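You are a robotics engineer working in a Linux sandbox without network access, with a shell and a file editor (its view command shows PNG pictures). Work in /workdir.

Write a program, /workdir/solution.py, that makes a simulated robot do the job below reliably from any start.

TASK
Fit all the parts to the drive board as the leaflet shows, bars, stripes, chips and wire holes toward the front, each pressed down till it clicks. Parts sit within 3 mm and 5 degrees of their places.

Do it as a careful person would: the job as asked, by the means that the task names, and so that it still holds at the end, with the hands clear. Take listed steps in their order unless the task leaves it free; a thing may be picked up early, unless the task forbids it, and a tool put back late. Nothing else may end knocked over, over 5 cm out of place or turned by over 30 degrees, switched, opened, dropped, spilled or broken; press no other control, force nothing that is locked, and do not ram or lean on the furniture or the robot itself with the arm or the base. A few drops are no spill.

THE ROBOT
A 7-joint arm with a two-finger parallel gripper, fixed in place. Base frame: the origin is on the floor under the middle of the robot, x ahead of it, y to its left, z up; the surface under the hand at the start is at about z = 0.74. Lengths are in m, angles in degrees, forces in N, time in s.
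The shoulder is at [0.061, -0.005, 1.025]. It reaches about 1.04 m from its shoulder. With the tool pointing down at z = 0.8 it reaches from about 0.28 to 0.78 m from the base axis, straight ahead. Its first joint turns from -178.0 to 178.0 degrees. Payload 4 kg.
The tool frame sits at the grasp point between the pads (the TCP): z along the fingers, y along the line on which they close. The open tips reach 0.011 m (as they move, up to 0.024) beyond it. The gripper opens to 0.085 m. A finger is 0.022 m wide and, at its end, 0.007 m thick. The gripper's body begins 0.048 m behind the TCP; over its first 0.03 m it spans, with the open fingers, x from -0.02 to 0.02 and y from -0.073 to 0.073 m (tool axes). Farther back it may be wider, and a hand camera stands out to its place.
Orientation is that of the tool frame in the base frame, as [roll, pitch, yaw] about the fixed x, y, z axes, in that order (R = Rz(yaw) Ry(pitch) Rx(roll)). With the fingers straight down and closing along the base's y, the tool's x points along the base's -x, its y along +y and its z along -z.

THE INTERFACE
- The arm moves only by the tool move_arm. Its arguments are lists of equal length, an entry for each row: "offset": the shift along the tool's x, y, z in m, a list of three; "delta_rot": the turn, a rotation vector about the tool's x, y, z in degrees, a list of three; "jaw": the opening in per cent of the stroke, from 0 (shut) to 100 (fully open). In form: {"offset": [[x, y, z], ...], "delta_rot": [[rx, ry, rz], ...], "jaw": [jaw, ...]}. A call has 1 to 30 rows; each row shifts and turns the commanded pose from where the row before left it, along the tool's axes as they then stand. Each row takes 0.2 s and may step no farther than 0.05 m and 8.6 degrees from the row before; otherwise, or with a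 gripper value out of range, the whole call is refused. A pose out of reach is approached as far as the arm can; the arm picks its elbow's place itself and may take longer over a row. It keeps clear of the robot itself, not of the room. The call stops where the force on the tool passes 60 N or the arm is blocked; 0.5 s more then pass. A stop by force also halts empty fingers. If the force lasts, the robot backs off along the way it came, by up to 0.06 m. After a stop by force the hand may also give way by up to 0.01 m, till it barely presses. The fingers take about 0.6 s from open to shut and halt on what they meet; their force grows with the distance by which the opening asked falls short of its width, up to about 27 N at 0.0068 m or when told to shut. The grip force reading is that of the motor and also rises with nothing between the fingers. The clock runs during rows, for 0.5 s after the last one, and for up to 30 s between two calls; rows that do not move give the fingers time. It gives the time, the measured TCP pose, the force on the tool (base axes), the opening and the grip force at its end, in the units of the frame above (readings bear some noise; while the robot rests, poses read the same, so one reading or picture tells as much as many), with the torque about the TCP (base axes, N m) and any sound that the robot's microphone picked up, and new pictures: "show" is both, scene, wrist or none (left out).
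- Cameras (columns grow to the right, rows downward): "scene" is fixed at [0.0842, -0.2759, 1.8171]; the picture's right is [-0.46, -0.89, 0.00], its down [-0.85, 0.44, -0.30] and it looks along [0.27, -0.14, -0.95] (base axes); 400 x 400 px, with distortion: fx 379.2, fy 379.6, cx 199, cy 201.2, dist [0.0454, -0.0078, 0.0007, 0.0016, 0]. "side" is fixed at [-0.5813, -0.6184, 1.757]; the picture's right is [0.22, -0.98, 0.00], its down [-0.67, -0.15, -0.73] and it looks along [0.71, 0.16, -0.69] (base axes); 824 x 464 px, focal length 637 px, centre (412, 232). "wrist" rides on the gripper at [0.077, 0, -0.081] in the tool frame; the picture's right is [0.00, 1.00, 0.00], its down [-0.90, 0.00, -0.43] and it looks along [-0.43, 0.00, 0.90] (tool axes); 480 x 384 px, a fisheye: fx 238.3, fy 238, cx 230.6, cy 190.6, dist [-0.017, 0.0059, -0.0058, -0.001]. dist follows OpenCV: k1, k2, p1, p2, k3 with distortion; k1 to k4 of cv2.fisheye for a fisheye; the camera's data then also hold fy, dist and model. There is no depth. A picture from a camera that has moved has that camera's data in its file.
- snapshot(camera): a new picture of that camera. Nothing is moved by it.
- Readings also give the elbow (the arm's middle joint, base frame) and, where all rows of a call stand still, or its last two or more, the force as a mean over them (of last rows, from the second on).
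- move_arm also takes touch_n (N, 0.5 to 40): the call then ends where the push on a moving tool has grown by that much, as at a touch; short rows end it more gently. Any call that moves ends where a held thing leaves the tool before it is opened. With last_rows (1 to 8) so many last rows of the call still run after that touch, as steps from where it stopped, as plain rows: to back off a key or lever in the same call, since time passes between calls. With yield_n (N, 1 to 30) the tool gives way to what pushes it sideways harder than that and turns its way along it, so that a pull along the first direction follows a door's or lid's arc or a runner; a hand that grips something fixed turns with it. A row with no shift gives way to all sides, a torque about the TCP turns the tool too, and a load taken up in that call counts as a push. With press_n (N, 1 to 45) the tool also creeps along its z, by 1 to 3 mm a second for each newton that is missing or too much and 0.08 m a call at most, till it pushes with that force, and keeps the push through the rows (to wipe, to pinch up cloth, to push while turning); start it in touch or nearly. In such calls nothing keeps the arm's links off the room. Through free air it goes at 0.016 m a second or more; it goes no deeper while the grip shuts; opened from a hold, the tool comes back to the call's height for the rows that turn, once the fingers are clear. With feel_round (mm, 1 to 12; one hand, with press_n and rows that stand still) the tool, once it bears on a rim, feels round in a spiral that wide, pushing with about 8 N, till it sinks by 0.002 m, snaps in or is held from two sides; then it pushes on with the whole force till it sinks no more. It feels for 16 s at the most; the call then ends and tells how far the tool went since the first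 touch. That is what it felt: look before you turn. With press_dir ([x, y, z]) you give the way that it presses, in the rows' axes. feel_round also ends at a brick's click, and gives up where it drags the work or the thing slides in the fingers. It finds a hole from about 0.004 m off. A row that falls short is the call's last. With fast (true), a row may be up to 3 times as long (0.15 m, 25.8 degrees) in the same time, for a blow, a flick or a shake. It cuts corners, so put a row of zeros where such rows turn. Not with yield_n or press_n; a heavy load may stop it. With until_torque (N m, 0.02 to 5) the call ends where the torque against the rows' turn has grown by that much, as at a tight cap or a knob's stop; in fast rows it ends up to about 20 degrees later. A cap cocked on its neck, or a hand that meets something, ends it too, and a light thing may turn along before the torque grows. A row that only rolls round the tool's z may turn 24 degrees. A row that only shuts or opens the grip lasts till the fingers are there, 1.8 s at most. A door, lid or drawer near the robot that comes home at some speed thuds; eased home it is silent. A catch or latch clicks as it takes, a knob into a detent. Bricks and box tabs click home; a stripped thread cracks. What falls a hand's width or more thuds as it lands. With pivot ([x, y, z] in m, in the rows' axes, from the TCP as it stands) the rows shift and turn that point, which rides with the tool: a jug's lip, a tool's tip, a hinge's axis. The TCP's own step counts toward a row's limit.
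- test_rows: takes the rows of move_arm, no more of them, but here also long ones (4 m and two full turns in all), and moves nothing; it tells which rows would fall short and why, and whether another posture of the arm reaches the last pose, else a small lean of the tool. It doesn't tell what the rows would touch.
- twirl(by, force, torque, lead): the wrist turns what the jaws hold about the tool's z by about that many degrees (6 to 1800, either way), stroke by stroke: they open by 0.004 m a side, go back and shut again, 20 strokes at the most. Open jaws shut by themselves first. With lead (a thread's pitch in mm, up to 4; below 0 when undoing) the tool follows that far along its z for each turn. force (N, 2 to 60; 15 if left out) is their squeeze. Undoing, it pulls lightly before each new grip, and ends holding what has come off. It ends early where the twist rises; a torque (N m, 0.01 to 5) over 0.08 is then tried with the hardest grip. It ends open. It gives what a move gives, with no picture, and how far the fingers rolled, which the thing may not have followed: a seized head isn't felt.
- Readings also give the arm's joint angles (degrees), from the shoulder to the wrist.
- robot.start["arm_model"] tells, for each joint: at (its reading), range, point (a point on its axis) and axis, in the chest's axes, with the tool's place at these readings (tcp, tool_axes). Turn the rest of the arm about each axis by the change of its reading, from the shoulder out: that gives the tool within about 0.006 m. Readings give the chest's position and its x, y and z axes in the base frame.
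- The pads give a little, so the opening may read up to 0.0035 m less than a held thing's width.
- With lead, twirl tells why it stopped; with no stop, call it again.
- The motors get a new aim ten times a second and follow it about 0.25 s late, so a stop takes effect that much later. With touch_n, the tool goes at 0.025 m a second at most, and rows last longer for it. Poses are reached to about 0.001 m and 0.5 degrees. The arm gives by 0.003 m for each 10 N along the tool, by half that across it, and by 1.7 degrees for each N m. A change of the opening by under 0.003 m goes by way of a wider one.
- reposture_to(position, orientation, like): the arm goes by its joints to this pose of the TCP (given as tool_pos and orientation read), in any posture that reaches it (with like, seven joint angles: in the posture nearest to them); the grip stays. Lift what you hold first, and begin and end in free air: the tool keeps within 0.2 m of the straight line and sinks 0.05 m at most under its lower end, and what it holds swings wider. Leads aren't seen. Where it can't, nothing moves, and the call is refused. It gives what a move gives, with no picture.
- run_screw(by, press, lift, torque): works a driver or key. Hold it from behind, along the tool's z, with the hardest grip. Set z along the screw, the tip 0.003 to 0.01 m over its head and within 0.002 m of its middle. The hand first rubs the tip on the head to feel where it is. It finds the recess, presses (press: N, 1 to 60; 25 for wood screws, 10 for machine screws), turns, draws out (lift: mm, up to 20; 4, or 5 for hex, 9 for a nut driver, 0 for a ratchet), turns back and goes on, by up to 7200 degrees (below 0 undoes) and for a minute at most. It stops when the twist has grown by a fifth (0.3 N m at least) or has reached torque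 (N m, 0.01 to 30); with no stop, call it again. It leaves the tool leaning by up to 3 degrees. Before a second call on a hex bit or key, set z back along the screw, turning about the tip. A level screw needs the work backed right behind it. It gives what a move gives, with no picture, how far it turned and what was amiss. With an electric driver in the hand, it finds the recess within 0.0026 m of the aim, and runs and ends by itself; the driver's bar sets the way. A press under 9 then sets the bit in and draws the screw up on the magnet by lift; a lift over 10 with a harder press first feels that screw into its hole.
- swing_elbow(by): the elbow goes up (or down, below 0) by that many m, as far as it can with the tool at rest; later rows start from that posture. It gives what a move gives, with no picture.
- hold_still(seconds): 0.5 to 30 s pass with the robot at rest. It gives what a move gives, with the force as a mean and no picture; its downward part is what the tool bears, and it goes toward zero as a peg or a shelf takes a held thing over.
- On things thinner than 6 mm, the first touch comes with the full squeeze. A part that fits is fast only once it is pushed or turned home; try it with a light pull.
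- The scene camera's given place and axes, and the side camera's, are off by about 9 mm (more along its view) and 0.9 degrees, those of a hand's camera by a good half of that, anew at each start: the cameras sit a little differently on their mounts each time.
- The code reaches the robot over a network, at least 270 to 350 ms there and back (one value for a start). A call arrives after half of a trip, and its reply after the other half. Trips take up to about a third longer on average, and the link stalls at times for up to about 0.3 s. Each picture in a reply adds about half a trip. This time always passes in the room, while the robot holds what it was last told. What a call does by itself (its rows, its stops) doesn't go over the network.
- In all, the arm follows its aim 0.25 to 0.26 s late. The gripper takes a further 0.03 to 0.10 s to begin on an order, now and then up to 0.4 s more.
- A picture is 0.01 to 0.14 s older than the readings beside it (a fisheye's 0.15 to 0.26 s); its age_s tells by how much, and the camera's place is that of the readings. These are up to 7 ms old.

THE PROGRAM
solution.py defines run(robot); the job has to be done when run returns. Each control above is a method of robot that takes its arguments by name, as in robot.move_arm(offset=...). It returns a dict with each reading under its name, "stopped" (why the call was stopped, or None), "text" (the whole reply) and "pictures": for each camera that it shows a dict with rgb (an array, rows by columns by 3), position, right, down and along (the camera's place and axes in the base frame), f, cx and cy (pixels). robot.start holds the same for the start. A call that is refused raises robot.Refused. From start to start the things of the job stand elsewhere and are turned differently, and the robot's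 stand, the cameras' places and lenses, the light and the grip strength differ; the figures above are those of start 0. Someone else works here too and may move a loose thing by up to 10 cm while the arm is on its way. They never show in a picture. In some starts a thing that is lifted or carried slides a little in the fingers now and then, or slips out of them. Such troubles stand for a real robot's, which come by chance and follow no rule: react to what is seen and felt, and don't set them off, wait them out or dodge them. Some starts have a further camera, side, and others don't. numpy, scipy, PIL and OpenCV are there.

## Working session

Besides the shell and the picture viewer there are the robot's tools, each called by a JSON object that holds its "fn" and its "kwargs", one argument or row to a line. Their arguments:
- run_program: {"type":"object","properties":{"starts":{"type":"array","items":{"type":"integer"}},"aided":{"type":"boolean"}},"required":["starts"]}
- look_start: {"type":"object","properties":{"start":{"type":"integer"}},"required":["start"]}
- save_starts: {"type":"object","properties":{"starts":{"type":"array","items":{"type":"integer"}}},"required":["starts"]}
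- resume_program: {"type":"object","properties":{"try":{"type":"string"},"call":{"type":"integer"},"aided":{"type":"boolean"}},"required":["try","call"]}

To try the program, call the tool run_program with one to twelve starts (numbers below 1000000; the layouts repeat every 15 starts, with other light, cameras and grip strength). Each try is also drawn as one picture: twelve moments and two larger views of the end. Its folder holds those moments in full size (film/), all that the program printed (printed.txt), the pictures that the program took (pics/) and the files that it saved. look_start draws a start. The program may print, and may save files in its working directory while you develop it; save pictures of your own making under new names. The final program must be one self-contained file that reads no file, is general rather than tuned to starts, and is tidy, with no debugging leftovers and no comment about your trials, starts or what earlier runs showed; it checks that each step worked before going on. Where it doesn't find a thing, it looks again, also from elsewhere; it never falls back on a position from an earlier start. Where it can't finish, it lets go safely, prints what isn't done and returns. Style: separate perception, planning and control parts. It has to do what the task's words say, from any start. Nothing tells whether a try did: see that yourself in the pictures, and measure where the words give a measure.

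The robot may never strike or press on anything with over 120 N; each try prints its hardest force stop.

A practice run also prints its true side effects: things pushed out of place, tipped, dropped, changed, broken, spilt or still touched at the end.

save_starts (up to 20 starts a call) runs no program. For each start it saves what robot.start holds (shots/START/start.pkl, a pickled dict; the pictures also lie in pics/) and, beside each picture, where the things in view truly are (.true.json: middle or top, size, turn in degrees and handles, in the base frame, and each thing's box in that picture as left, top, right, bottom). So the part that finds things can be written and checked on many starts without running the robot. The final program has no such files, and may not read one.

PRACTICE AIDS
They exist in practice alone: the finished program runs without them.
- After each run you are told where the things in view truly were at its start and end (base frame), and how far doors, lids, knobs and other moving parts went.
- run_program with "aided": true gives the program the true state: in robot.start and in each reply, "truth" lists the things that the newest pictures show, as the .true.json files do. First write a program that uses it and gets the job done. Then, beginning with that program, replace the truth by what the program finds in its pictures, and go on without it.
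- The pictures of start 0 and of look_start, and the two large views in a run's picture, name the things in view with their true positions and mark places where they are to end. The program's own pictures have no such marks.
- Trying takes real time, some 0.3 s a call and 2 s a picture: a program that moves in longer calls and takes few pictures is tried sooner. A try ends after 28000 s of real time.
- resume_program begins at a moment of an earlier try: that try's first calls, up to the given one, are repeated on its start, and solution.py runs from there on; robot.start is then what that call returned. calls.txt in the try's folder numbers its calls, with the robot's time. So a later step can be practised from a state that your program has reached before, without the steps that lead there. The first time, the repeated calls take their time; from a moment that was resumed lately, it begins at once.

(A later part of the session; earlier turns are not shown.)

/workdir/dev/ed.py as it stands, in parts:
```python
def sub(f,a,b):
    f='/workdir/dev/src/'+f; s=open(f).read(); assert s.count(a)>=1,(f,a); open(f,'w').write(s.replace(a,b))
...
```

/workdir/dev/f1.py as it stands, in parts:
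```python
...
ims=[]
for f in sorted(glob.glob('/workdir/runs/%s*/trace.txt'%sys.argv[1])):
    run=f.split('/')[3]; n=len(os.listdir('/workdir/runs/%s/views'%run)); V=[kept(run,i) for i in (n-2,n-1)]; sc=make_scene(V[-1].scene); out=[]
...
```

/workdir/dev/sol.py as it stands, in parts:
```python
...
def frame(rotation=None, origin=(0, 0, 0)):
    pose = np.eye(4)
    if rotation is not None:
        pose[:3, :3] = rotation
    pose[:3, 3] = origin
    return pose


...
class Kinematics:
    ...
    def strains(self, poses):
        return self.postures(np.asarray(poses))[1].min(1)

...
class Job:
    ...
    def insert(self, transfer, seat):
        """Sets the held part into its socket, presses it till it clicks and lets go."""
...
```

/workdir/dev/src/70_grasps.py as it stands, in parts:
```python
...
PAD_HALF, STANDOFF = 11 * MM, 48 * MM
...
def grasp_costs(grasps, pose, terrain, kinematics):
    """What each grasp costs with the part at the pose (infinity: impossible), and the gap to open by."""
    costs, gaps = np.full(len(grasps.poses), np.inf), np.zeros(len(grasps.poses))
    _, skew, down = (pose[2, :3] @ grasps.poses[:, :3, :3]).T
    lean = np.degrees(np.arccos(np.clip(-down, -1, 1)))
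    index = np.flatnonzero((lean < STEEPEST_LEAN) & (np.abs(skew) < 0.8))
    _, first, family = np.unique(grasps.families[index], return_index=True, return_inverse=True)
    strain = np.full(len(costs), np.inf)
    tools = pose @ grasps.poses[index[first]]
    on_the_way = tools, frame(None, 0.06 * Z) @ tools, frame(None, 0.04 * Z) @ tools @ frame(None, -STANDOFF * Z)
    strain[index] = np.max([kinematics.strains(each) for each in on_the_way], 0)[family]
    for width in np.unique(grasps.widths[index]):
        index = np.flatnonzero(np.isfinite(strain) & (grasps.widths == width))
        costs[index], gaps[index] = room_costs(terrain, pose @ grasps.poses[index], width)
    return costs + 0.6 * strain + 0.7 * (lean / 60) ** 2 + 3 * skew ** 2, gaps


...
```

```bash
cd /workdir; cat dev/src/50_parts.py
```

```text
# =============================================================================
# Perception: the parts
# =============================================================================

SIGHTS = sphere_points(400).astype(np.float32)
CUBE_TURNS = Rotation.create_group("O").as_matrix()
HALF_TURN = frame(turn(Z, 180))
EVIDENCE_CAP = 3.0


def ripple(rgb, pixel):
    """For pixels that are so large on the thing: the evidence for a field of fine stripes, and for a bright line."""
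    scale = 1.6 * MM / pixel
    level = np.float32(tone(rgb)[..., 0])
    ridges = level - cv2.GaussianBlur(level, (0, 0), scale)
    energy = cv2.GaussianBlur(np.abs(ridges), (0, 0), 1.1 * scale)
    disc = cv2.getStructuringElement(cv2.MORPH_ELLIPSE, (int(7 * scale) | 1,) * 2)
    stripes = np.clip(3 * np.log(cv2.morphologyEx(energy, cv2.MORPH_OPEN, disc) / 0.05 + 1e-6), -1.5, EVIDENCE_CAP)
    return stripes, 5 * np.tanh(ridges / 0.15)


def evidence(rgb, expected, materials, pixel):
    """For each material, a picture of how strongly the colours speak for it against what is expected there."""
    table, tones = densities(), tone_bin(rgb)
    behind = 0.4 * table[MATERIALS.index("anything"), tones]
    for index in np.unique(expected):
        behind += cv2.GaussianBlur(np.float32(expected == index), (0, 0), 0.9) * table[index, tones]
    own = np.array([table[MATERIALS.index(name), tones] for name in materials])
    pictures = np.clip(np.log((own + 0.05) / behind), -EVIDENCE_CAP, EVIDENCE_CAP)
    if "ribs" in materials:
        plain = cv2.blur(np.float32(expected <= MATERIALS.index("foam")), (5, 5))
        stripes, ridges = ripple(rgb, pixel)
        ribbed = (pictures[materials.index("ribs")] + np.minimum(stripes, stripes * (0.3 + 0.7 * plain))) / 1.5
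        pictures[materials.index("ribs")] = ribbed - 0.2 * ridges
        if "crest" in materials:
            pictures[materials.index("crest")] = ribbed + ridges
    return pictures


class Patch:
    """The part of a view round a point, with the depth of known things and the evidence for materials."""

    def __init__(self, view, centre, half, things, materials):
        self.eye, distance = view.eye, np.linalg.norm(centre - view.eye)
        along = unit(centre - view.eye)
        right = unit(np.cross(view.pose[:3, 1], along))
        self.axes = np.stack([right, np.cross(along, right), along], 1)
        self.focal = view.focal[0]
        self.middle = int(np.ceil(half / distance * self.focal))
        self.size = 2 * self.middle + 1
        u, v = np.meshgrid(*[(np.arange(self.size) - self.middle) / self.focal] * 2)
        rays = unit(np.stack([u, v, np.ones(u.shape)], -1)) @ self.axes.T
        self.rays, pixels = rays.reshape(-1, 3), view.project(self.eye + rays)
        depth, expected = (each.reshape(u.shape) for each in first_hits(self.eye, self.rays, things + view.hand))
        depth = depth * (rays @ along)
        near = cv2.dilate(np.uint8(depth < 0.7 * distance), np.ones((5, 5))) > 0
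        self.depth = np.where(view.contains(pixels) & ~near, depth, 0).astype(np.float32)
        pictures = evidence(view.sample(pixels) * view.gain, expected, materials, distance / self.focal)
        self.evidence = np.float32(pictures.reshape(-1, self.size))

    def covered(self, shape, pose):
        """The evidence of each pixel that the shape covers at a pose."""
        distance, solid = cast(shape.painted, carry(inverse(pose), self.eye), self.rays @ pose[:3, :3])
        seen = np.flatnonzero(distance * (self.rays @ self.axes[:, 2]) < self.depth.ravel() + 2 * MM)
        materials = np.array([shape.materials.index(each.material) for each in shape.painted])
        return self.evidence.reshape(-1, len(self.rays))[materials[solid[seen]], seen]


@functools.lru_cache
def surface_samples(shape, spacing):
    """Points about the shape's middle, their materials, how squarely each of SIGHTS sees them, and their areas."""
    points, normals, areas, materials = shape.surface(spacing)
    facing = np.maximum(SIGHTS @ normals.T, 0)
    for row, sight in zip(facing, SIGHTS):
        front = np.flatnonzero(row)
        row[front[shape.blocks(points[front] + normals[front] * 0.2 * MM, sight)]] = 0
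    return np.float32(points - shape.middle), np.float32(materials), np.uint8(facing * 255), np.float32(areas / 255)


def colour_scores(shape, patches, rotations, middles, spacing):
    """For many poses of the shape, roughly: the summed evidence of the pixels that it covers, and their number."""
    if len(rotations) > 500:
        halves = zip(np.array_split(rotations, 2), np.array_split(middles, 2))
        return np.hstack([colour_scores(shape, patches, *half, spacing) for half in halves])
    points, materials, facing, areas = surface_samples(shape, spacing)
    scores, counts = np.zeros((2, len(rotations)))
    for patch in patches:
        turned = np.float32(patch.axes.T @ rotations)
        offsets = np.float32((middles - patch.eye) @ patch.axes)
        x, y, z = ((turned[:, axis] @ points.T + offsets[:, axis, None]) for axis in range(3))
        scale = np.float32(patch.focal) / z
        column, row = x * scale + patch.middle, np.clip(y * scale + patch.middle, 0, patch.size - 1)
        sight = np.argmin(np.einsum("nij,ni->nj", turned, offsets) @ SIGHTS.T, 1)
        weight = facing[sight] * areas * scale * scale * (z < cv2.remap(patch.depth, column, row, cv2.INTER_NEAREST) + 2 * MM)
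        value = cv2.remap(patch.evidence, column, row + materials * patch.size, cv2.INTER_LINEAR)
        scores += np.einsum("np,np->n", weight, value)
        counts += weight.sum(1)
    return scores, counts


def distinct(rotations, scores, count, angle):
    """The indices of the best rotations that are at least an angle apart."""
    kept, free = [], np.ones(len(scores), bool)
    flat = rotations.reshape(-1, 9)
    while free.any() and len(kept) < count:
        kept.append(np.argmax(np.where(free, scores, -np.inf)))
        free &= flat @ flat[kept[-1]] < 1 + 2 * np.cos(np.radians(angle))
    return kept


def climb(score, rotations, middles, shifts, radius, children=12):
    """Improves each pose by random steps that shrink through the given sizes."""
    random = np.random.default_rng(0)
    count = len(rotations)
    for shift in shifts:
        steps = random.normal(size=(count, children, 6)) * shift * (random.random((count, children, 6)) < 0.6)
        steps[:, 0] = 0
        tried = Rotation.from_rotvec(steps[..., 3:].reshape(-1, 3) * 1.5 / radius).as_matrix()
        tried = tried @ np.repeat(rotations, children, 0), (middles[:, None] + steps[..., :3]).reshape(-1, 3)
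        scores = score(*tried)
        best = scores.reshape(count, children).argmax(1) + np.arange(count) * children
        rotations, middles = tried[0][best], tried[1][best]
    return rotations, middles, scores[best]


@functools.lru_cache
def trial_rotations():
    """Each face up at each heading, and an even spread of all other rotations."""
    faces = [np.eye(3), turn(X, 90), turn(X, -90), turn(Y, 90), turn(Y, -90), turn(X, 180)]
    faces += [turn(np.cross(up, Z), angle_between(up, Z)) for up in sphere_points(70)]
    return np.array([turn(Z, yaw) @ face for face in faces for yaw in range(0, 360, 20)])


def ground_misfit(shape, terrain, rotations, middles):
    """What each pixel of a pose costs for floating over the terrain or being sunk in it.

    Pins may stick in anything but the bench.
    """
    points = np.vstack([shape.corners - shape.middle, surface_samples(shape, shape.radius / 2)[0]])
    body = points[points[:, 2] + shape.middle[2] > -0.1 * MM]
    poses = np.tile(np.eye(4), (len(middles), 1, 1))
    poses[:, :3, :3], poses[:, :3, 3] = rotations, middles
    under_bench = BENCH - middles[:, 2] - (rotations[:, 2] @ points.T).min(1)
    misfit = np.maximum.reduce([terrain.lowest(poses, points, 2), -terrain.lowest(poses, body, -2), under_bench])
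    return 0.1 * np.clip(misfit / MM - 1, 0, 8)


def pose_scores(shape, patches, terrain, fineness, rotations, middles):
    """The colours' evidence for poses, less for those that don't rest on the terrain."""
    scores, counts = colour_scores(shape, patches, rotations, middles, shape.radius / fineness)
    return scores - counts * ground_misfit(shape, terrain, rotations, middles)


def likeliest(shape, score, rotations, middles):
    """The best few of many poses, each finely improved."""
    kept = distinct(rotations, score(rotations, middles), 8, 12)
    rotations, middles, scores = climb(score, rotations[kept], middles[kept], np.geomspace(1.0, 0.25, 8) * MM, shape.radius)
    return [frame(rotations[i], middles[i] - rotations[i] @ shape.middle) for i in distinct(rotations, scores, 4, 12)]


def search_pose(kind, patches, terrain, guess):
    """Likely poses of a part whose middle is near a guess, the best first."""
    shape = kind.shape
    coarse, fine = (functools.partial(pose_scores, shape, patches, terrain, fineness) for fineness in (5, 11))
    rotations = trial_rotations()
    hub = kind.hub - shape.middle
    rotations, middles, scores = climb(coarse, rotations, guess - rotations @ hub / 2, [3 * MM], shape.radius, 4)
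    for count, shifts in ((150, (3, 2.5, 2)), (40, (2, 1.5, 1.5, 1, 1))):
        kept = distinct(rotations, scores, count, 15)
        rotations, middles, scores = climb(coarse, rotations[kept], middles[kept], np.multiply(shifts, MM), shape.radius)
    best = scores.argmax()
    twins = rotations[best] @ (turns(Z, np.arange(0, 360, 15)) if kind is CAN else CUBE_TURNS)
    rotations = np.vstack([rotations, twins])
    middles = np.vstack([middles, middles[best] + rotations[best] @ hub - twins @ hub])
    return likeliest(shape, fine, *climb(coarse, rotations, middles, [1.0 * MM, 0.7 * MM], shape.radius)[:2])


def search_round(kind, patches, terrain, pose):
    """Likely poses among those that are a little turned and shifted from one."""
    shape, random = kind.shape, np.random.default_rng(0)
    score = functools.partial(pose_scores, shape, patches, terrain, 8)
    rotations = Rotation.from_rotvec(random.normal(0, 0.25, (80, 3))).as_matrix() @ pose[:3, :3]
    middles = carry(pose, shape.middle) + random.normal(0, 4 * MM, (80, 3))
    return likeliest(shape, score, *climb(score, rotations, middles, np.geomspace(2.5, 0.8, 7) * MM, shape.radius)[:2])


def best_views(views, point, things, count):
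    """The nearest views that show the point, from directions that differ."""
    cloud = point + 0.012 * sphere_points(14) * (1, 1, 0.3) + 0.005 * Z
    merit = np.array([view.shows(cloud, things).mean() ** 2 / np.linalg.norm(view.eye - point) ** 2 for view in views])
    sights = unit([view.eye - point for view in views])
    chosen = []
    while merit.max() > 2 and len(chosen) < count:
        chosen.append(merit.argmax())
        merit = merit * np.clip(np.linalg.norm(sights - sights[chosen[-1]], axis=1) / 0.5, 0, 1)
    return [views[index] for index in chosen]


def mark_evidence(shape, pose, views, things):
    """Over how many pixels of their borders the black and white marks show their contrast."""
    total = 0.0
    for view in views:
        index = visible_edges(view, shape, pose, things)
        index = index[shape.contrasts[shape.edges[5][index]] != 0]
        if len(index):
            points, _, outward, cap, _, number, _ = (column[index] for column in shape.edges)
            outward = np.where(np.abs(np.sum(outward * shape.marks[number], 1))[:, None] > 0.5, cap, outward)
            pixels = view.project(carry(pose, points + np.multiply.outer([-1.2 * MM, 1.2 * MM], outward)))
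            inside, outside = tone(view.sample(pixels))[..., 0]
            width = np.linalg.norm(pixels[0] - pixels[1], axis=1)
            total += np.minimum(width, 4) @ (np.tanh((outside - inside) / 0.25) * shape.contrasts[number] - 0.25)
    return total * shape.spacing / (2.5 * MM)


@dataclass(eq=False)
class Sighting:
    """A part's pose with its evidence, the colours' and edges' agreement (up to 1) and its lead over twins."""
    kind: Kind
    pose: np.ndarray
    score: float
    colour: float
    edges: float
    flat: bool = False
    sure_of_top: float = np.inf
    sure_of_front: float = np.inf

    @property
    def credible(self):
        return self.colour > 0.15 and self.edges > 0.4

    @property
    def recognised(self):
        """Credible enough for a part that is expected here; shade may spoil its colour."""
        return self.credible or (self.colour > -0.15 and self.edges > 0.55)

    @property
    def clear(self):
        return self.colour > 0.35 and self.edges > 0.6

    @property
    def certain(self):
        return (self.colour > 0.1 and self.edges > (0.6 if self.kind.ribbed else 0.5)
                and min(self.sure_of_top, self.sure_of_front) > self.kind.lead)

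    @property
    def telling_side(self):
        """The direction from which a further look would clear up a doubt, or zero."""
        return self.pose[:3, :3] @ self.kind.face * (self.sure_of_front < self.kind.lead)

    def holds(self, point):
        """Whether a point lies in the part or close by."""
        local = carry(inverse(self.pose), point)
        return (np.abs(local - self.kind.shape.middle) < (self.kind.shape.high - self.kind.shape.low) / 2 + 3 * MM).all()

    @property
    def middle(self):
        return carry(self.pose, self.kind.shape.middle)


def judge(kind, pose, views, patches, things, terrain):
    """Weighs the evidence of colours, edges and marks for a pose."""
    shape = kind.shape
    colours = np.hstack([patch.covered(shape, pose) for patch in patches])
    found = [match_edges(view, shape, pose, 1.5, things) for view in views]
    edges = sum(np.sum((each.strength * np.exp(-(each.offset / each.pixel) ** 2) - 0.35) * shape.spacing / each.pixel)
                for each in found)
    score = colours.sum() + (16 if kind.ribbed else 4) * edges + 6 * mark_evidence(shape, pose, views, things)
    if terrain:
        score -= len(colours) * ground_misfit(shape, terrain, pose[None, :3, :3], carry(pose, shape.middle)[None])[0]
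    return Sighting(kind, pose, score, colours.sum() / (EVIDENCE_CAP * len(colours) + 30), edge_share(found))


def rolls(kind, pose):
    return kind is CAN and abs(pose[2, 2]) < 0.5


def settled(kind, pose, terrain):
    """The nearest pose in which the part rests flat on the terrain."""
    up = max((up for up, _ in kind.rests), key=lambda up: pose[2, :3] @ up)
    if rolls(kind, pose):
        up = pose[2, :3] * (1, 1, 0)
    rotation = aligning(pose[:3, :3] @ up, Z) @ pose[:3, :3]
    pose = frame(rotation, carry(pose, kind.hub) - rotation @ kind.hub)
    return shifted(pose, -Z * terrain.clearance(carry(pose, kind.shape.corners), -3).min())


def refine(kind, pose, flat, views, patches, things, terrain):
    """The sighting after a fit to the edges, either flat on the terrain or free."""
    if flat:
        pose = settled(kind, pose, terrain)
        spread, axes = (0.005, 0.005, 0.0001, 0.1 if rolls(kind, pose) else 1e-5, 1e-5, 0.1), turn(Z, heading(pose[:3, 2]))
        pose = fit_edges(views, kind.shape, pose, spread, (3.5, 2.5, 2, 1.5), things, axes)[0]
    else:
        pose = fit_edges(views, kind.shape, pose, (0.002,) * 3 + (0.1,) * 3, (2.5, 2, 1.5, 1.5), things)[0]
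    sighting = judge(kind, pose, views, patches, things, terrain)
    sighting.flat = flat
    sighting.score += flat * 0.04 * abs(sighting.score)
    return sighting


def best_of(kind, poses, *context):
    """The best sighting from first guesses of the pose, each tried flat and free, and from its twins."""
    def refined(poses):
        return max((refine(kind, pose, flat, *context) for pose in poses for flat in (True, False)),
                   key=lambda each: each.score)

    best = refined(poses)
    twins = sorted((judge(kind, pose, *context) for pose in kind.twins(best.pose)), key=lambda each: -each.score)
    if not np.allclose(twins[0].pose, best.pose):
        best = refined([twins[0].pose])
    for twin in twins[1:]:
        lead = twins[0].score - twin.score
        if twin.pose[:3, 2] @ twins[0].pose[:3, 2] < 0.9:
            best.sure_of_top = min(best.sure_of_top, lead)
        elif twin.pose[:3, 0] @ twins[0].pose[:3, 0] < 0.9:
            best.sure_of_front = min(best.sure_of_front, lead)
    return best


def fit_part(kind, views, guess, things, terrain, expected=None):
    """The best sighting of a part near a place; the search ends as soon as one is clear."""
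    if not views:
        return None
    patches = [Patch(view, guess, kind.shape.radius + 0.015, things, kind.shape.materials) for view in views]
    context = views, patches, things, terrain
    best = None if expected is None else best_of(kind, [expected], *context)
    if not (best and best.clear):
        best = best_of(kind, ([best.pose] if best else []) + search_pose(kind, patches, terrain, guess), *context)
    if not best.clear and best.colour > 0.15:
        best = best_of(kind, [best.pose] + search_round(kind, patches, terrain, best.pose)[:2], *context)
    if kind.symmetric and expected is not None:
        best.pose = min((best.pose, best.pose @ HALF_TURN), key=lambda pose: apart(pose, expected)[1])
    return best


def agreement(kind, pose, view, things):
    """How well one view shows the part at about this pose."""
    patches = [Patch(view, carry(pose, kind.shape.middle), kind.shape.radius + 0.005, things, kind.shape.materials)]
    pose = fit_edges([view], kind.shape, pose, (0.001,) * 3 + (0.03,) * 3, (3, 2), things)[0]
    return judge(kind, pose, [view], patches, things, None)


def track(part, views, things, terrain):
    """A new sighting of a known part from close views, the newest last, or None if it is gone.

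    Views from before the part has moved are dropped.
    """
    def fitted(chosen):
        return fit_part(part.kind, chosen, part.middle, things, terrain, part.pose)

    seen = agreement(part.kind, part.pose, views[-1], things)
    absent = seen.colour < -0.2
    if len(views) > 1 and not seen.recognised:
        alone = fitted(views[-1:])
        if absent or (alone.clear and alone.edges > seen.edges + 0.2):
            del views[:-1]
            return alone if alone.recognised else None
    sighting = fitted(views[-4:])
    return sighting if sighting.recognised or (len(views) == 1 and not absent) else None


def locate_held(view, kind, expected, things):
    """The pose of a part between the fingers, which may have slid or turned there, and the share of its edges seen.

    One picture tells little along the line of sight, so that way the part is taken to be where it was.
    """
    shape, closing = kind.shape, view.tool[:3, 1]
    middle = carry(expected, shape.middle)
    across = unit(np.cross(closing, middle - view.eye))
    axes = np.stack([across, closing, np.cross(across, closing)], 1)

    def fitted(shift, angle):
        pose = nudged(expected, np.r_[shift * MM * across, np.radians(angle) * closing], middle)
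        pose, found = fit_edges([view], shape, pose, (1.5 * MM, MM, 0.2 * MM, 0.003, 0.006, 0.003), (4, 2.5, 1.5), things, axes)
        share = edge_share(found)
        return share - abs(shift) / 50 - bool(angle) * (0.15 + abs(angle) / 100), pose, share

    for angles in ([0], range(-24, 25, 6)):
        fits = [fitted(shift, angle) for shift in range(-9, 10, 3) for angle in angles]
        _, pose, share = max(fits, key=lambda fit: fit[0])
        if share > 0.45:
            break
    if kind is CAN:
        pose = fit_edges([view], shape, pose, (1e-4,) * 3 + (1e-4, 1e-4, 0.05), (3, 2, 1.5), things, pose[:3, :3])[0]
    trace('held', '%.2f' % share, offset(pose, expected, axes, shape.middle))  # DEV
    return pose, share


def colour_spots(views, things, terrain, materials):
    """For each material, the places where the views agree on a blot of it, the clearest first."""
    ground = carry(terrain.board, plane_grid(0.58, 0.35, 0.005))
    rise = -terrain.clearance(ground, -6)
    points = ground + np.add.outer([0.006, 0.014, 0.024, 0.042], rise)[..., None] * Z
    points = points.reshape(-1, *ground.shape[1:])
    sums, weights = np.zeros((len(materials), *points.shape[:2])), np.full(points.shape[:2], 8.0)
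    for view in views:
        pixels = np.stack(np.meshgrid(*[np.arange(0, size, 2) for size in view.rgb.shape[1::-1]]), -1)
        rays = view.rays(pixels).reshape(-1, 3)
        depth, expected = (each.reshape(pixels.shape[:2]) for each in first_hits(view.eye, rays, things + view.hand))
        depth = cv2.erode(np.float32(depth * view.contains(pixels, 4)), np.ones((3, 3)))
        at, distance = view.project(points) / 2, np.linalg.norm(points - view.eye, axis=-1)
        weight = view.contains(2 * at) * (view.sample(at, depth, cv2.INTER_NEAREST) > distance - 0.004) / distance ** 2
        weights += weight
        for total, blots in zip(sums, evidence(view.rgb[::2, ::2] * view.gain, expected, materials, 2.4 * MM)):
            total += weight * view.sample(at, cv2.GaussianBlur(blots, (0, 0), 1.7), cv2.INTER_LINEAR)
    spots = {}
    for material, total in zip(materials, sums):
        clear = (total / weights).reshape(-1, *rise.shape) * (rise < 0.06)
        clear[3] *= material == CAN.lid
        level, clear = np.minimum(clear.argmax(0), 2), clear.max(0)
        rows, columns = np.nonzero((clear == ndimage.maximum_filter(clear, 7)) & (clear > 0.1))
        spots[material] = [points.reshape(-1, *ground.shape)[level[row, column], row, column]
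                           for _, row, column in sorted(zip(-clear[rows, columns], rows, columns))]
    return spots


SEARCH_ORDER = ["yellow", "green", "purple", "navy", "blue", "maroon", "orange", "red", "copper", "beige",
                "brown", "black", "ribs"]


def find_parts(kinds, views, things, terrain):
    """Sightings of as many of the kinds as the views show, the most telling colours first."""
    spots = colour_spots(views, things, terrain, sorted({each for kind in kinds for each in (kind.material, kind.lid) if each}))
    found = []
    for material in sorted({kind.material for kind in kinds}, key=SEARCH_ORDER.index):
        wanted = [kind for kind in kinds if kind.material == material]
        known = things + [(each.kind.shape, each.pose) for each in found]
        places, fits = [], []
        for colour in filter(None, (material, wanted[0].lid)):
            places += [spot for spot in spots[colour] if not any(each.holds(spot) for each in found)][:len(wanted) + 3]
        for place in places:
            near = best_views(views, place, known, 4)
            if not any(each.holds(place) for each, _ in fits if each.colour > 0.55 and each.edges > 0.7):
                worth = 1 / (8 + sum(np.linalg.norm(view.eye - place) ** -2 for view in near))
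                sightings = [fit_part(kind, near, place, known, terrain) for kind in dict.fromkeys(wanted)]
                fits += [(each, each.score * each.edges * worth) for each in sightings if each and each.credible]
        for sighting, _ in sorted(fits, key=lambda fit: -fit[1]):
            if sighting.kind in wanted and not any(each.holds(sighting.middle) for each in found):
                wanted.remove(sighting.kind)
                found.append(sighting)
    return found
```

```bash
cd /workdir; grep -B4 -A6 "finds no way" runs/022_*/trace.txt | cut -c1-260 | sed 's#runs/022_##; s#/trace.txt##' | head -40; grep NONE /tmp/p1_before.txt /tmp/p1_after.txt
```

```text
start39- 324.8 c169 v31 see red fuse 1 at [ 368. -171.    4.] tilt 90 flat col 0.82 edge 0.78 top 2690 front inf moved [ 0.6  0.6 -0.3][-0.   0.   0.1]
start39- 332.0 c173 v32 see red fuse 2 at [ 368. -171.    4.] tilt 90 flat col 0.79 edge 0.76 top 4889 front inf moved [-0.2 -0.  -0.1][ 0.  -0.   0.1]
start39- 332.0 c173 v32 plan red fuse x w28 lean 60>-30 gaps 6.0 6.0 cost 4.5 FINAL
start39- 332.0 c179 v32 unwind [-44.8  51.1   9.7  80.8 -24.9  64.5 -35.1] would fall short: row 19, 20, 21, 22, 23, 24 (row 19: joint 6, 7 at its end (1 is at the shoulder); short by 0.003 m and 7.0 degrees; another posture of the arm
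start39: 345.4 c189 v32 >> Setback: the arm finds no way to its goal.
start39- 353.5 c193 v33 see red fuse 1 at [ 368. -172.    4.] tilt 90 flat col 0.79 edge 0.79 top 2154 front inf moved [-0.2  0.1  0.1][-0.   0.   0.9]
start39- 359.0 c197 v34 see red fuse 2 at [ 368. -172.    4.] tilt 90 flat col 0.75 edge 0.77 top 3758 front inf moved [0.  0.  0.1][ 0.  -0.  -0.1]
start39- 359.0 c197 v34 plan red fuse x w28 lean 60>-30 gaps 6.0 6.0 cost 7.6 FINAL
start39- 367.7 c202 v35 see red fuse 3 at [ 368. -172.    4.] tilt 90 flat col 0.75 edge 0.78 top 5331 front inf moved [-0.  -0.1  0. ][-0.   0.  -0.2]
start39- 374.4 c206 v35 grasp False [-0.   0.  -0.2][0.  0.1 0.3] [ 0.3  0.1 -0.2]
start39- 376.0 c207 v35 closed 28.0 28.0 [ 0.3 -0.   0.1] 24.8
--
start43- 137.1 c67 v15 see film capacitor 1 at [-350. -117.    7.] tilt 90 flat col 0.78 edge 0.79 top 372 front inf moved [-0.2  0.6 -1.4][0.2 2.3 1.2]
start43- 144.4 c71 v16 see film capacitor 2 at [-350. -117.    7.] tilt 90 flat col 0.84 edge 0.79 top 717 front inf moved [ 0.1  0.1 -0.2][-0.   0.  -0.1]
start43- 144.4 c71 v16 plan film capacitor x w32 lean 53>-38 gaps 2.0 4.0 cost 7.0 FINAL
start43- 144.4 c77 v16 unwind [ 26.7  48.1 -22.5  90.   25.1  56.4   7.5] would fall short: row 13, 14, 15, 16, 17 (row 13: joint 6, 7 at its end (1 is at the shoulder); short by 0.004 m and 8.0 degrees; another posture of the arm rea
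start43: 160.8 c87 v16 >> Setback: the arm finds no way to its goal.
start43- 170.2 c91 v17 see film capacitor 1 at [-350. -117.    7.] tilt 90 flat col 0.89 edge 0.76 top 268 front inf moved [-0.   0.6  0.2][ 0.  -0.   0.4]
start43- 181.4 c96 v18 see film capacitor 2 at [-350. -116.    8.] tilt 90 flat col 0.87 edge 0.72 top 660 front inf moved [ 0.3 -0.1  0.1][-0.   0.  -0.1]
start43- 181.4 c96 v18 plan film capacitor x w32 lean -53>38 gaps 2.5 4.0 cost 7.0 FINAL
start43- 181.4 c102 v18 unwind [ 22.5  46.8 -32.3  98.4  44.2  50.8  48.8] would fall short: row 11, 12, 13, 14, 15, 16, 17, 18, 19, 20, 21, 22, 23, 24, 25 (row 11: joint 6, 7 at its end (1 is at the shoulder); short by 0.002 m and 5.0
start43: 191.8 c112 v18 >> Setback: the arm finds no way to its goal.
start43- 201.1 c116 v19 see film capacitor 1 at [-350. -116.    7.] tilt 90 flat col 0.89 edge 0.76 top 357 front inf moved [ 0.2 -0.2 -0.1][ 0.  -0.   0.2]
start43- 208.4 c120 v20 see film capacitor 2 at [-350. -117.    7.] tilt 90 flat col 0.79 edge 0.74 top 674 front inf moved [-0.4 -0.1 -0.1][-0.   0.  -0.7]
start43- 208.4 c120 v20 plan film capacitor x w32 lean -0>0 gaps 6.0 6.0 cost 7.0 
start43- 218.4 c125 v21 see film capacitor 3 at [-350. -117.    7.] tilt 90 flat col 0.80 edge 0.77 top 879 front inf moved [ 0.1 -0.  -0. ][ 0.  -0.   0.2]
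start43- 224.8 c129 v21 grasp False [ 0.1  0.6 -1.6][-0.1 -0.  -0. ] [-0.5  1.3  1.3]
start43- 226.6 c130 v21 closed 31.7 32.0 [ 0.6 -0.3  2. ] 28.1
/tmp/p1_before.txt:3 8s 22 orange fu t90 [189  42] NONE
/tmp/p1_before.txt:11 11s 23 film capa t90 [399   3] NONE
/tmp/p1_after.txt:3 10s 22 orange fu t90 [189  42] NONE
/tmp/p1_after.txt:11 13s 23 film capa t90 [399   3] NONE
```

```bash
cd /workdir; cat > /tmp/e2.py <<'EOF'
import sys; sys.path.insert(0,'dev')
from ed import *
sub('70_grasps.py','''    on_the_way = tools, frame(None, 0.06 * Z) @ tools, frame(None, 0.04 * Z) @ tools @ frame(None, -STANDOFF * Z)
    strain[index] = np.max([kinematics.strains(each) for each in on_the_way], 0)[family]
''','''    there, above = kinematics.strains(tools), kinematics.strains(frame(None, 0.06 * Z) @ tools)
    behind = kinematics.strains(frame(None, 0.04 * Z) @ tools @ frame(None, -STANDOFF * Z))
    strain[index] = np.where(np.isfinite(behind), np.maximum(there, above), np.inf)[family]
''')
EOF
export OMP_NUM_THREADS=1; python3 /tmp/e2.py; sh dev/build.sh; (cd dev; python3 p1.py > /tmp/p1_after.txt 2>&1); diff <(sed -E 's/ [0-9]+s / /' /tmp/p1_before.txt | sort) <(sed -E 's/ [0-9]+s / /' /tmp/p1_after.txt | sort) | cut -c1-170 | head -70
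```

```text
1,2c1,3
<    blue fuse t90 [ -73 -143] [x -0>0 c9.6] [x -45>45 c5.6]
<    blue fuse t90 [-405   63] [x -7>-7 c9.8] [x -45>45 c5.7]
---
>    blue fuse t90 [ -73 -143] [x -0>0 c9.8] [x 53>-38 c5.8]
>    blue fuse t90 [-322  246] [R35 -30>-30 c14.5] [x -45>45 c5.4]
>    blue fuse t90 [-405   63] [x -7>-7 c10.0] [x 53>-38 c5.8]
4,7c5,11
<    orange fu t90 [194 139] [x 8>8 c9.8] [x -45>45 c5.7]
<    orange fu t90 [321 206] [x 30>30 c11.0] [x -45>45 c5.4]
<    orange fu t93 [-11 -99] [R23 -0>-24 c13.5] [x 60>-30 c5.6]
<    red fuse t86 [167 -29] [R23 -15>-36 c12.9] [x 60>-30 c4.2]
---
>    orange fu t90 [ 170 -164] [x 0>0 c9.6] [x 52>-38 c5.7]
>    orange fu t90 [ 362 -160] [x 0>-0 c9.8] [x 53>-38 c5.8]
>    orange fu t90 [158  96] [x 8>8 c9.7] [x 53>-38 c5.7]
>    orange fu t90 [194 139] [x 8>8 c9.9] [x 52>-38 c5.8]
>    orange fu t90 [321 206] [x 30>30 c11.2] [x 52>-38 c5.7]
>    orange fu t93 [-11 -99] [R23 -0>-24 c13.7] [x 53>-38 c5.9]
>    red fuse t86 [167 -29] [R23 -15>-36 c13.1] [x 60>-30 c4.5]
12,14c16,18
< 0 23 orange fu t90 [327 133] [R22 -30>-30 c14.1] [x -45>45 c5.4]
< 1 22 blue fuse t90 [-424 -175] [x -0>-0 c9.5] [x -45>45 c5.6]
< 10 21 
---
> 0 23 orange fu t90 [327 133] [R22 -30>-30 c14.5] [x 53>-38 c5.8]
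> 1 22 blue fuse t90 [-424 -175] [x -0>-0 c9.7] [x 53>-38 c5.8]
> 10 22 red fuse t90 [179  57] [x -0>0 c9.7] [x 60>-30 c4.5]
17,19c21,23
< 13 23 film capa t90 [ 216 -110] [x 0>0 c10.1] [x 60>-30 c4.7]
< 14 24 blue fuse t104 [-150   98] [x 33>45 c12.5] [x 60>-30 c5.5]
< 2 26 red fuse t90 [327 132] [R23 -30>-30 c12.7] [x 60>-30 c4.2]
---
> 13 24 film capa t90 [ 216 -110] [x 0>0 c10.1] [x 60>-30 c4.7]
> 14 25 blue fuse t104 [-150   98] [x 33>45 c12.5] [x 60>-30 c5.5]
> 2 27 red fuse t90 [327 132] [R23 -30>-30 c13.0] [x 60>-30 c4.6]
21c25
< 4 25 blue fuse t90 [-322  246] [R35 -30>-30 c14.5] [x -45>45 c5.4]
---
> 4 25 red fuse t90 [105 136] [R33 15>15 c12.0] [x 60>-30 c4.5]
23c27
< 6 25 blue fuse t90 [-329  234] [R35 45>45 c14.7] [x -45>45 c5.7]
---
> 6 25 blue fuse t90 [-329  234] [R35 45>45 c14.8] [x 53>-38 c5.8]
25,27c29,31
< 8 24 blue fuse t90 [-434  213] [R23 60>60 c15.9] [x -45>45 c5.7]
< 9 23 blue fuse t90 [-289  143] [x 15>15 c10.2] [x 60>-30 c5.6]
< [('film c', 19076), ('red fu', 16484), ('blue f', 16484), ('orange', 16484), ('3-way ', 16296), ('2-way ', 14948), ('4-way ', 16764), ('relay', 19480), ('red ca', 9184)
---
> 8 24 blue fuse t90 [-434  213] [R22 45>45 c16.1] [x 53>-38 c6.1]
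> 9 25 blue fuse t90 [-289  143] [x 15>15 c10.2] [x 60>-30 c5.6]
> [('film c', 19076), ('red fu', 16484), ('blue f', 16484), ('orange', 16484), ('3-way ', 16296), ('2-way ', 14948), ('4-way ', 16764), ('relay', 19480), ('red ca', 9184)
```

```bash
cd /workdir; cat dev/src/10_geometry.py dev/src/30_views.py
```

```text
# =============================================================================
# Geometry
# =============================================================================

MM = 0.001
X, Y, Z = np.eye(3)


def unit(v):
    v = np.asarray(v, float)
    return v / (np.linalg.norm(v, axis=-1, keepdims=True) + 1e-12)


def turn(axis, degrees):
    return Rotation.from_rotvec(unit(axis) * np.radians(degrees)).as_matrix()


def turns(axis, degrees):
    """The rotations about one axis by an array of angles."""
    cross = np.cross(np.eye(3), axis)
    angles = np.radians(degrees)[..., None, None]
    return np.eye(3) + np.sin(angles) * cross + (1 - np.cos(angles)) * (cross @ cross)


def rotvec(matrix):
    return Rotation.from_matrix(matrix).as_rotvec(degrees=True)


def frame(rotation=None, origin=(0, 0, 0)):
    pose = np.eye(4)
    if rotation is not None:
        pose[:3, :3] = rotation
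    pose[:3, 3] = origin
    return pose


def inverse(pose):
    return frame(pose[:3, :3].T, -pose[:3, 3] @ pose[:3, :3])


def carry(pose, points):
    """The points, given in the pose's own axes, in the outer frame."""
    return np.asarray(points) @ pose[:3, :3].T + pose[:3, 3]


def shifted(pose, by):
    return frame(pose[:3, :3], pose[:3, 3] + by)


def nudged(pose, twist, about):
    """The pose moved by a twist (shift, rotation vector in radians) about a point."""
    rotation = Rotation.from_rotvec(twist[3:]).as_matrix()
    return frame(rotation @ pose[:3, :3], about + rotation @ (pose[:3, 3] - about) + twist[:3])


def between(start, end, share):
    rotation = Rotation.from_rotvec(share * rotvec(start[:3, :3].T @ end[:3, :3]), degrees=True)
    return frame(start[:3, :3] @ rotation.as_matrix(), start[:3, 3] + share * (end[:3, 3] - start[:3, 3]))


def apart(a, b):
    """The distance and the angle between two poses."""
    return np.linalg.norm(a[:3, 3] - b[:3, 3]), np.linalg.norm(rotvec(a[:3, :3].T @ b[:3, :3]))


def heading(v):
    return np.degrees(np.arctan2(v[1], v[0]))


def angle_between(a, b):
    return np.degrees(np.arccos(np.clip(unit(a) @ unit(b), -1, 1)))


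def aligning(a, b):
    """The least rotation that brings one direction onto another."""
    axis = np.cross(a, b)
    return turn(axis if np.linalg.norm(axis) > 1e-6 else np.cross(a, (0.6, 0.48, 0.64)), angle_between(a, b))


def sphere_points(count):
    index = np.arange(count) + 0.5
    z = 1 - 2 * index / count
    around = np.pi * (1 + 5 ** 0.5) * index
    return np.stack([np.sqrt(1 - z * z) * np.cos(around), np.sqrt(1 - z * z) * np.sin(around), z], 1)


class Solid:
    """A convex prism of one material.

    A mark is a solid of which only one face counts. A black or white mark is told by
    its contrast with what is round it rather than by its colour.
    """

    def __init__(self, outline, low, high, material, axis=2, smooth=False, mark=None):
        self.material, self.smooth, self.mark = material, smooth, mark
        self.contrast = 0 if mark is None else {"black": 1, "white": -1, "crest": -1}.get(material, 0)
        count = len(outline)
        rings = [np.roll(np.c_[outline, np.full(count, level)], axis + 1, 1) * MM for level in (low, high)]
        self.corners = np.vstack(rings)
        self.centre = self.corners.mean(0)
        self.radius = np.linalg.norm(self.corners - self.centre, axis=1).max()
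        ring = np.arange(count)
        after = (ring + 1) % count
        self.faces = [[i, j, j + count, i + count] for i, j in zip(ring, after)]
        self.faces += [list(ring[::-1]), list(ring + count)]
        first = np.array([self.corners[face[:3]] for face in self.faces])
        self.normals = unit(np.cross(first[:, 1] - first[:, 0], first[:, 2] - first[:, 1]) / MM ** 2)
        self.offsets = np.sum(self.normals * first[:, 0], 1)
        self.edges = [(i, j, i, count, False) for i, j in zip(ring, after)]
        self.edges += [(i + count, j + count, i, count + 1, False) for i, j in zip(ring, after)]
        self.edges += [(j, j + count, i, j, smooth or self.normals[i] @ self.normals[j] > 0.93) for i, j in zip(ring, after)]

    def depth_inside(self, points):
        return -(points @ self.normals.T - self.offsets).max(-1)

    def entry(self, origins, directions, shrink=0.0):
        """How far each ray runs till it enters (infinity for a miss)."""
        slope = directions @ self.normals.T
        room = self.offsets - shrink - origins @ self.normals.T
        reach = room / np.where(np.abs(slope) < 1e-9, 1e-9, slope)
        near = np.where(slope <= -1e-9, reach, -np.inf).max(-1)
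        far = np.where(slope <= -1e-9, np.inf, reach).min(-1)
        return np.where((near < far) & (far > 0), near, np.inf)


def cast(solids, origin, directions):
    """The distance to the first solid on each ray, and that solid's index."""
    distance, index = np.full(len(directions), np.inf), np.full(len(directions), -1)
    for number, solid in enumerate(solids):
        centre = solid.centre - origin
        near = np.flatnonzero(centre @ centre - (directions @ centre) ** 2 < solid.radius ** 2)
        if len(near):
            reach = solid.entry(origin, directions[near])
            first = (reach < distance[near]) & (reach > 0)
            distance[near[first]], index[near[first]] = reach[first], number
    return distance, index


def span(size):
    return (-size / 2, size / 2) if np.isscalar(size) else size


def box(x, y, z, material, at=(0, 0), mark=None):
    """A box from ranges (low, high), or from sizes about the middle."""
    (x0, x1), (y0, y1) = np.add(span(x), at[0]), np.add(span(y), at[1])
    return Solid([(x0, y0), (x1, y0), (x1, y1), (x0, y1)], *span(z), material, mark=mark)


def rod(radius, along, material, at=(0, 0), axis=2, sides=24, mark=None):
    around = (np.arange(sides) + 0.5) * 2 * np.pi / sides
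    outline = radius * np.stack([np.cos(around), np.sin(around)], 1) + at
    return Solid(outline, *span(along), material, axis, smooth=True, mark=mark)


class Shape:
    """A rigid thing made of solids, with points along its edges and on its faces."""

    def __init__(self, solids, spacing=1.5):
        self.solids = solids
        self.bodies = [solid for solid in solids if solid.mark is None]
        self.painted = [solid for solid in solids if not solid.contrast or solid.material == "crest"]
        self.corners = np.vstack([solid.corners for solid in self.bodies])
        self.low, self.high = self.corners.min(0), self.corners.max(0)
        self.middle = (self.low + self.high) / 2
        self.radius = np.linalg.norm(self.corners - self.middle, axis=1).max()
        self.centres = np.array([solid.centre for solid in self.bodies])
        self.reaches = np.array([solid.radius for solid in self.bodies]) + MM
        self.materials = sorted({solid.material for solid in solids})
        self.spacing = spacing * MM
        self.contrasts = np.array([solid.contrast for solid in solids])
        self.marks = np.array([np.zeros(3) if solid.mark is None else solid.mark for solid in solids])

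    def blocks(self, points, toward, shrink=0.1 * MM, length=np.inf):
        """Whether the shape stands in the rays, so long, that start at the points."""
        points, toward = np.broadcast_arrays(points, toward)
        first = np.full(points.shape[:-1], np.inf)
        lines = self.centres - points[..., None, :]
        ahead = np.maximum(np.einsum("...sk,...k->...s", lines, toward), 0)
        near = np.einsum("...sk,...sk->...s", lines, lines) - ahead ** 2 < self.reaches ** 2
        for index in np.flatnonzero(near.reshape(-1, len(self.bodies)).any(0)):
            rays = near[..., index]
            first[rays] = np.minimum(first[rays], self.bodies[index].entry(points[rays], toward[rays], shrink))
        return first < length

    def edges(self):
        """Points on the edges: place, direction, the two faces' normals, smoothness, solid, and what they move with.

        The outline of a rod moves with its axis, however the rod turns about it.
        """
        rows = []
        for number, solid in enumerate(self.solids):
            for i, j, a, b, smooth in solid.edges:
                normals = solid.normals[[a, b]]
                if solid.mark is not None and (normals @ solid.mark).max() < 0.9:
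                    continue
                start, line = solid.corners[i], solid.corners[j] - solid.corners[i]
                length = np.linalg.norm(line)
                if length < 1.2 * MM:
                    continue
                margin = 0 if solid.smooth and not smooth else min(0.7 * MM / length, 0.4)
                count = max(1, round(length * (1 - 2 * margin) / self.spacing))
                for share in margin + (1 - 2 * margin) * (np.arange(count) + 0.5) / count:
                    point = start + share * line
                    anchor = solid.centre + (share - 0.5) * line if smooth else point
                    rows.append((point, line / length, *normals, smooth, number, anchor))
        return [np.array(column) for column in zip(*rows)]

    def surface(self, spacing):
        """Points on the outer faces: place, normal, area and index of the material."""
        rows = []
        for solid in self.painted:
            for face, normal in zip(solid.faces, solid.normals):
                if solid.mark is not None and normal @ solid.mark < 0.9:
                    continue
                points, area = face_points(solid.corners[face], spacing)
                free = np.ones(len(points), bool)
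                for other in self.painted:
                    if other is not solid:
                        free &= other.depth_inside(points + normal * 0.02 * MM) < 0
                rows += [(point, normal, area, self.materials.index(solid.material)) for point in points[free]]
        return [np.array(column) for column in zip(*rows)]


def face_points(corners, spacing):
    """Evenly spread points on a rectangle or a regular polygon, and the area of each."""
    if len(corners) == 4:
        u, v = corners[1] - corners[0], corners[3] - corners[0]
        counts = [max(1, round(np.linalg.norm(side) / spacing)) for side in (u, v)]
        a, b = np.meshgrid(*[(np.arange(count) + 0.5) / count for count in counts])
        points = corners[0] + a.reshape(-1, 1) * u + b.reshape(-1, 1) * v
        return points, np.linalg.norm(np.cross(u, v)) / len(points)
    centre = corners.mean(0)
    u = corners[0] - centre
    v = np.cross(unit(np.cross(u, corners[1] - centre)), u)
    area = np.pi * u @ u
    count = max(1, round(area / spacing ** 2))
    index = np.arange(count)
    radius, around = np.sqrt((index + 0.5 * (count > 1)) / count), index * 2.39996
    return centre + np.outer(radius * np.cos(around), u) + np.outer(radius * np.sin(around), v), area / count


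# =============================================================================
# Perception: pictures and edges
# =============================================================================


class View:
    """A picture with its camera; pose holds the axes right, down and along."""

    def __init__(self, picture, tool=None, opening=None):
        self.rgb = np.asarray(picture["rgb"], np.float32)
        axes = np.stack([picture["right"], picture["down"], picture["along"]], 1)
        self.given = frame(Rotation.from_matrix(axes).as_matrix(), picture["position"])
        self.pose = self.given
        self.focal = np.array([picture["f"], picture.get("fy", picture["f"])])
        self.centre = np.array([picture["cx"], picture["cy"]])
        self.dist = np.asarray(picture.get("dist", np.zeros(5)), float)
        self.fisheye = picture.get("model") == "fisheye"
        self.tool, self.opening = tool, opening
        self.gain = np.ones(3)

    @property
    def eye(self):
        return self.pose[:3, 3]

    @property
    def hand(self):
        return [] if self.tool is None else [(hand_shape(round(self.opening, 3)), self.tool)]

    def project(self, points):
        """Pixels (column, row) of points; far outside the picture for those not in front."""
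        x, y, z = np.moveaxis((points - self.eye) @ self.pose[:3, :3], -1, 0)
        k = self.dist
        if self.fisheye:
            radius = np.hypot(x, y) + 1e-12
            angle = np.arctan2(radius, z)
            a2 = np.minimum(angle, 1.3) ** 2
            scale = angle * (1 + a2 * (k[0] + a2 * (k[1] + a2 * (k[2] + a2 * k[3])))) / radius
            x, y = x * scale, y * scale
        else:
            x, y = np.clip(x / np.maximum(z, 1e-6), -2, 2), np.clip(y / np.maximum(z, 1e-6), -2, 2)
            r2 = x * x + y * y
            scale = 1 + r2 * (k[0] + r2 * (k[1] + r2 * k[4]))
            x, y = (x * scale + 2 * k[2] * x * y + k[3] * (r2 + 2 * x * x),
                    y * scale + 2 * k[3] * x * y + k[2] * (r2 + 2 * y * y))
        return np.stack([x, y], -1) * self.focal + self.centre

    def rays(self, pixels):
        matrix = np.array([[self.focal[0], 0, self.centre[0]], [0, self.focal[1], self.centre[1]], [0, 0, 1]])
        undistort = cv2.fisheye.undistortPoints if self.fisheye else cv2.undistortPoints
        flat = undistort(np.reshape(pixels, (-1, 1, 2)).astype(float), matrix, self.dist)[:, 0]
        return (unit(np.c_[flat, np.ones(len(flat))]) @ self.pose[:3, :3].T).reshape(*np.shape(pixels)[:-1], 3)

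    def contains(self, pixels, margin=2):
        rows, columns = self.rgb.shape[:2]
        inside = (pixels >= margin).all(-1) & (pixels <= np.array([columns, rows]) - 1 - margin).all(-1)
        if self.fisheye:
            inside &= np.linalg.norm((pixels - self.centre) / self.focal, axis=-1) < 1.0
        return inside

    def shows(self, points, others=()):
        """Whether points lie in the picture and neither behind the hand nor behind other things."""
        visible = self.contains(self.project(points))
        for shape, pose in [*self.hand, *others]:
            local = carry(inverse(pose), points[visible])
            sight = carry(inverse(pose), self.eye) - local
            length = np.linalg.norm(sight, axis=-1)
            visible[visible] = ~shape.blocks(local + 0.5 * MM * unit(sight), unit(sight), -0.3 * MM, length)
        return visible

    def sample(self, pixels, image=None, interpolation=cv2.INTER_CUBIC):
        """The picture (or another image) at pixels given as rows x columns x 2."""
        pixels = pixels.astype(np.float32)
        return cv2.remap(self.rgb if image is None else image, pixels[..., 0], pixels[..., 1],
                         interpolation, borderMode=cv2.BORDER_REPLICATE)


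@dataclass
class EdgeMatches:
    """For points on a shape's edges: how far along `across` the picture has the edge."""
    points: np.ndarray
    across: np.ndarray
    offset: np.ndarray
    pixel: np.ndarray
    strength: np.ndarray

    def rows(self, about):
        """How each offset changes with a twist of the shape about a point."""
        return np.c_[self.across, np.cross(self.points - about, self.across)]

    def weights(self, scale, offset=None):
        """Robust weights (1 / m^2), with the scale of outliers in pixels."""
        miss = (self.offset if offset is None else offset) / self.pixel
        return self.strength / (1 + (miss / scale) ** 2) ** 2 / (0.5 * self.pixel) ** 2


def facing_edges(shape, eye):
    """The indices of the edge points that are seen from a place in the shape's own frame."""
    points, _, first, second, smooth, number, _ = shape.edges
    toward = unit(eye - points)
    a, b = np.sum(first * toward, 1), np.sum(second * toward, 1)
    mark = shape.marks[number]
    outline, crease = a * b < 0, (np.minimum(a, b) > 0.2) & ~smooth
    index = np.flatnonzero(np.where(mark.any(1), np.sum(mark * toward, 1) > 0.3, outline | crease))
    return index[~shape.blocks(points[index], toward[index])]


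def visible_edges(view, shape, pose, others):
    """Like facing_edges, without the points that the hand or other (shape, pose) pairs hide."""
    index = facing_edges(shape, carry(inverse(pose), view.eye))
    return index[view.shows(carry(pose, shape.edges[0][index]), others)]


def match_edges(view, shape, pose, reach, others=()):
    """Looks across each visible edge, up to reach pixels, for the step in colour."""
    index = visible_edges(view, shape, pose, others)
    points = carry(pose, shape.edges[0][index])
    along = shape.edges[1][index] @ pose[:3, :3].T
    sight = points - view.eye
    across = np.cross(along, unit(sight))
    slant = np.linalg.norm(across, axis=1)
    across = unit(across)
    outward = (shape.edges[2][index] + shape.edges[3][index]) @ pose[:3, :3].T
    across *= np.where(np.sum(across * outward, 1) < 0, -1, 1)[:, None]
    pixel = np.linalg.norm(sight, axis=1) / view.focal[0]
    if not len(index):
        return EdgeMatches(points, across, pixel, pixel, pixel)
    step = 0.25
    steps = np.arange(-reach - 1.5, reach + 1.51, step)
    origin = view.project(points)
    out = view.project(points + across * pixel[:, None]) - origin
    side = unit(view.project(points + along * pixel[:, None]) - origin)
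    line = origin[:, None] + steps[:, None] * out[:, None]
    profile = sum(view.sample(line + k * side[:, None]) for k in (-0.8, 0, 0.8)) / 3
    change = ndimage.gaussian_filter1d(profile, 0.45 / step, axis=1, order=1, mode="nearest") / step
    grey = change.mean(-1)
    size = np.sqrt(grey ** 2 + 4 * np.mean((change - grey[..., None]) ** 2, -1))
    contrast = size / (0.035 * profile.mean(-1) + 2.5)
    peak = np.zeros(size.shape, bool)
    peak[:, 1:-1] = (size[:, 1:-1] >= size[:, :-2]) & (size[:, 1:-1] > size[:, 2:])
    peak &= (np.abs(steps) <= reach) & (grey * shape.contrasts[shape.edges[5][index], None] >= 0)
    merit = peak * np.minimum(contrast, 3) * np.exp(-(steps / reach) ** 2)
    best = np.clip(merit.argmax(1), 1, len(steps) - 2)
    row = np.arange(len(best))
    before, top, after = (size[row, best + k] for k in (-1, 0, 1))
    place = steps[best] + step * np.clip(0.5 * (before - after) / np.minimum(before - 2 * top + after, -1e-6), -1, 1)
    strength = np.clip(contrast[row, best] - 0.4, 0, 1) * (merit[row, best] > 0) * np.clip(slant * 1.3, 0, 1)
    return EdgeMatches(carry(pose, shape.edges[6][index]), across, place * pixel, pixel, strength)
```

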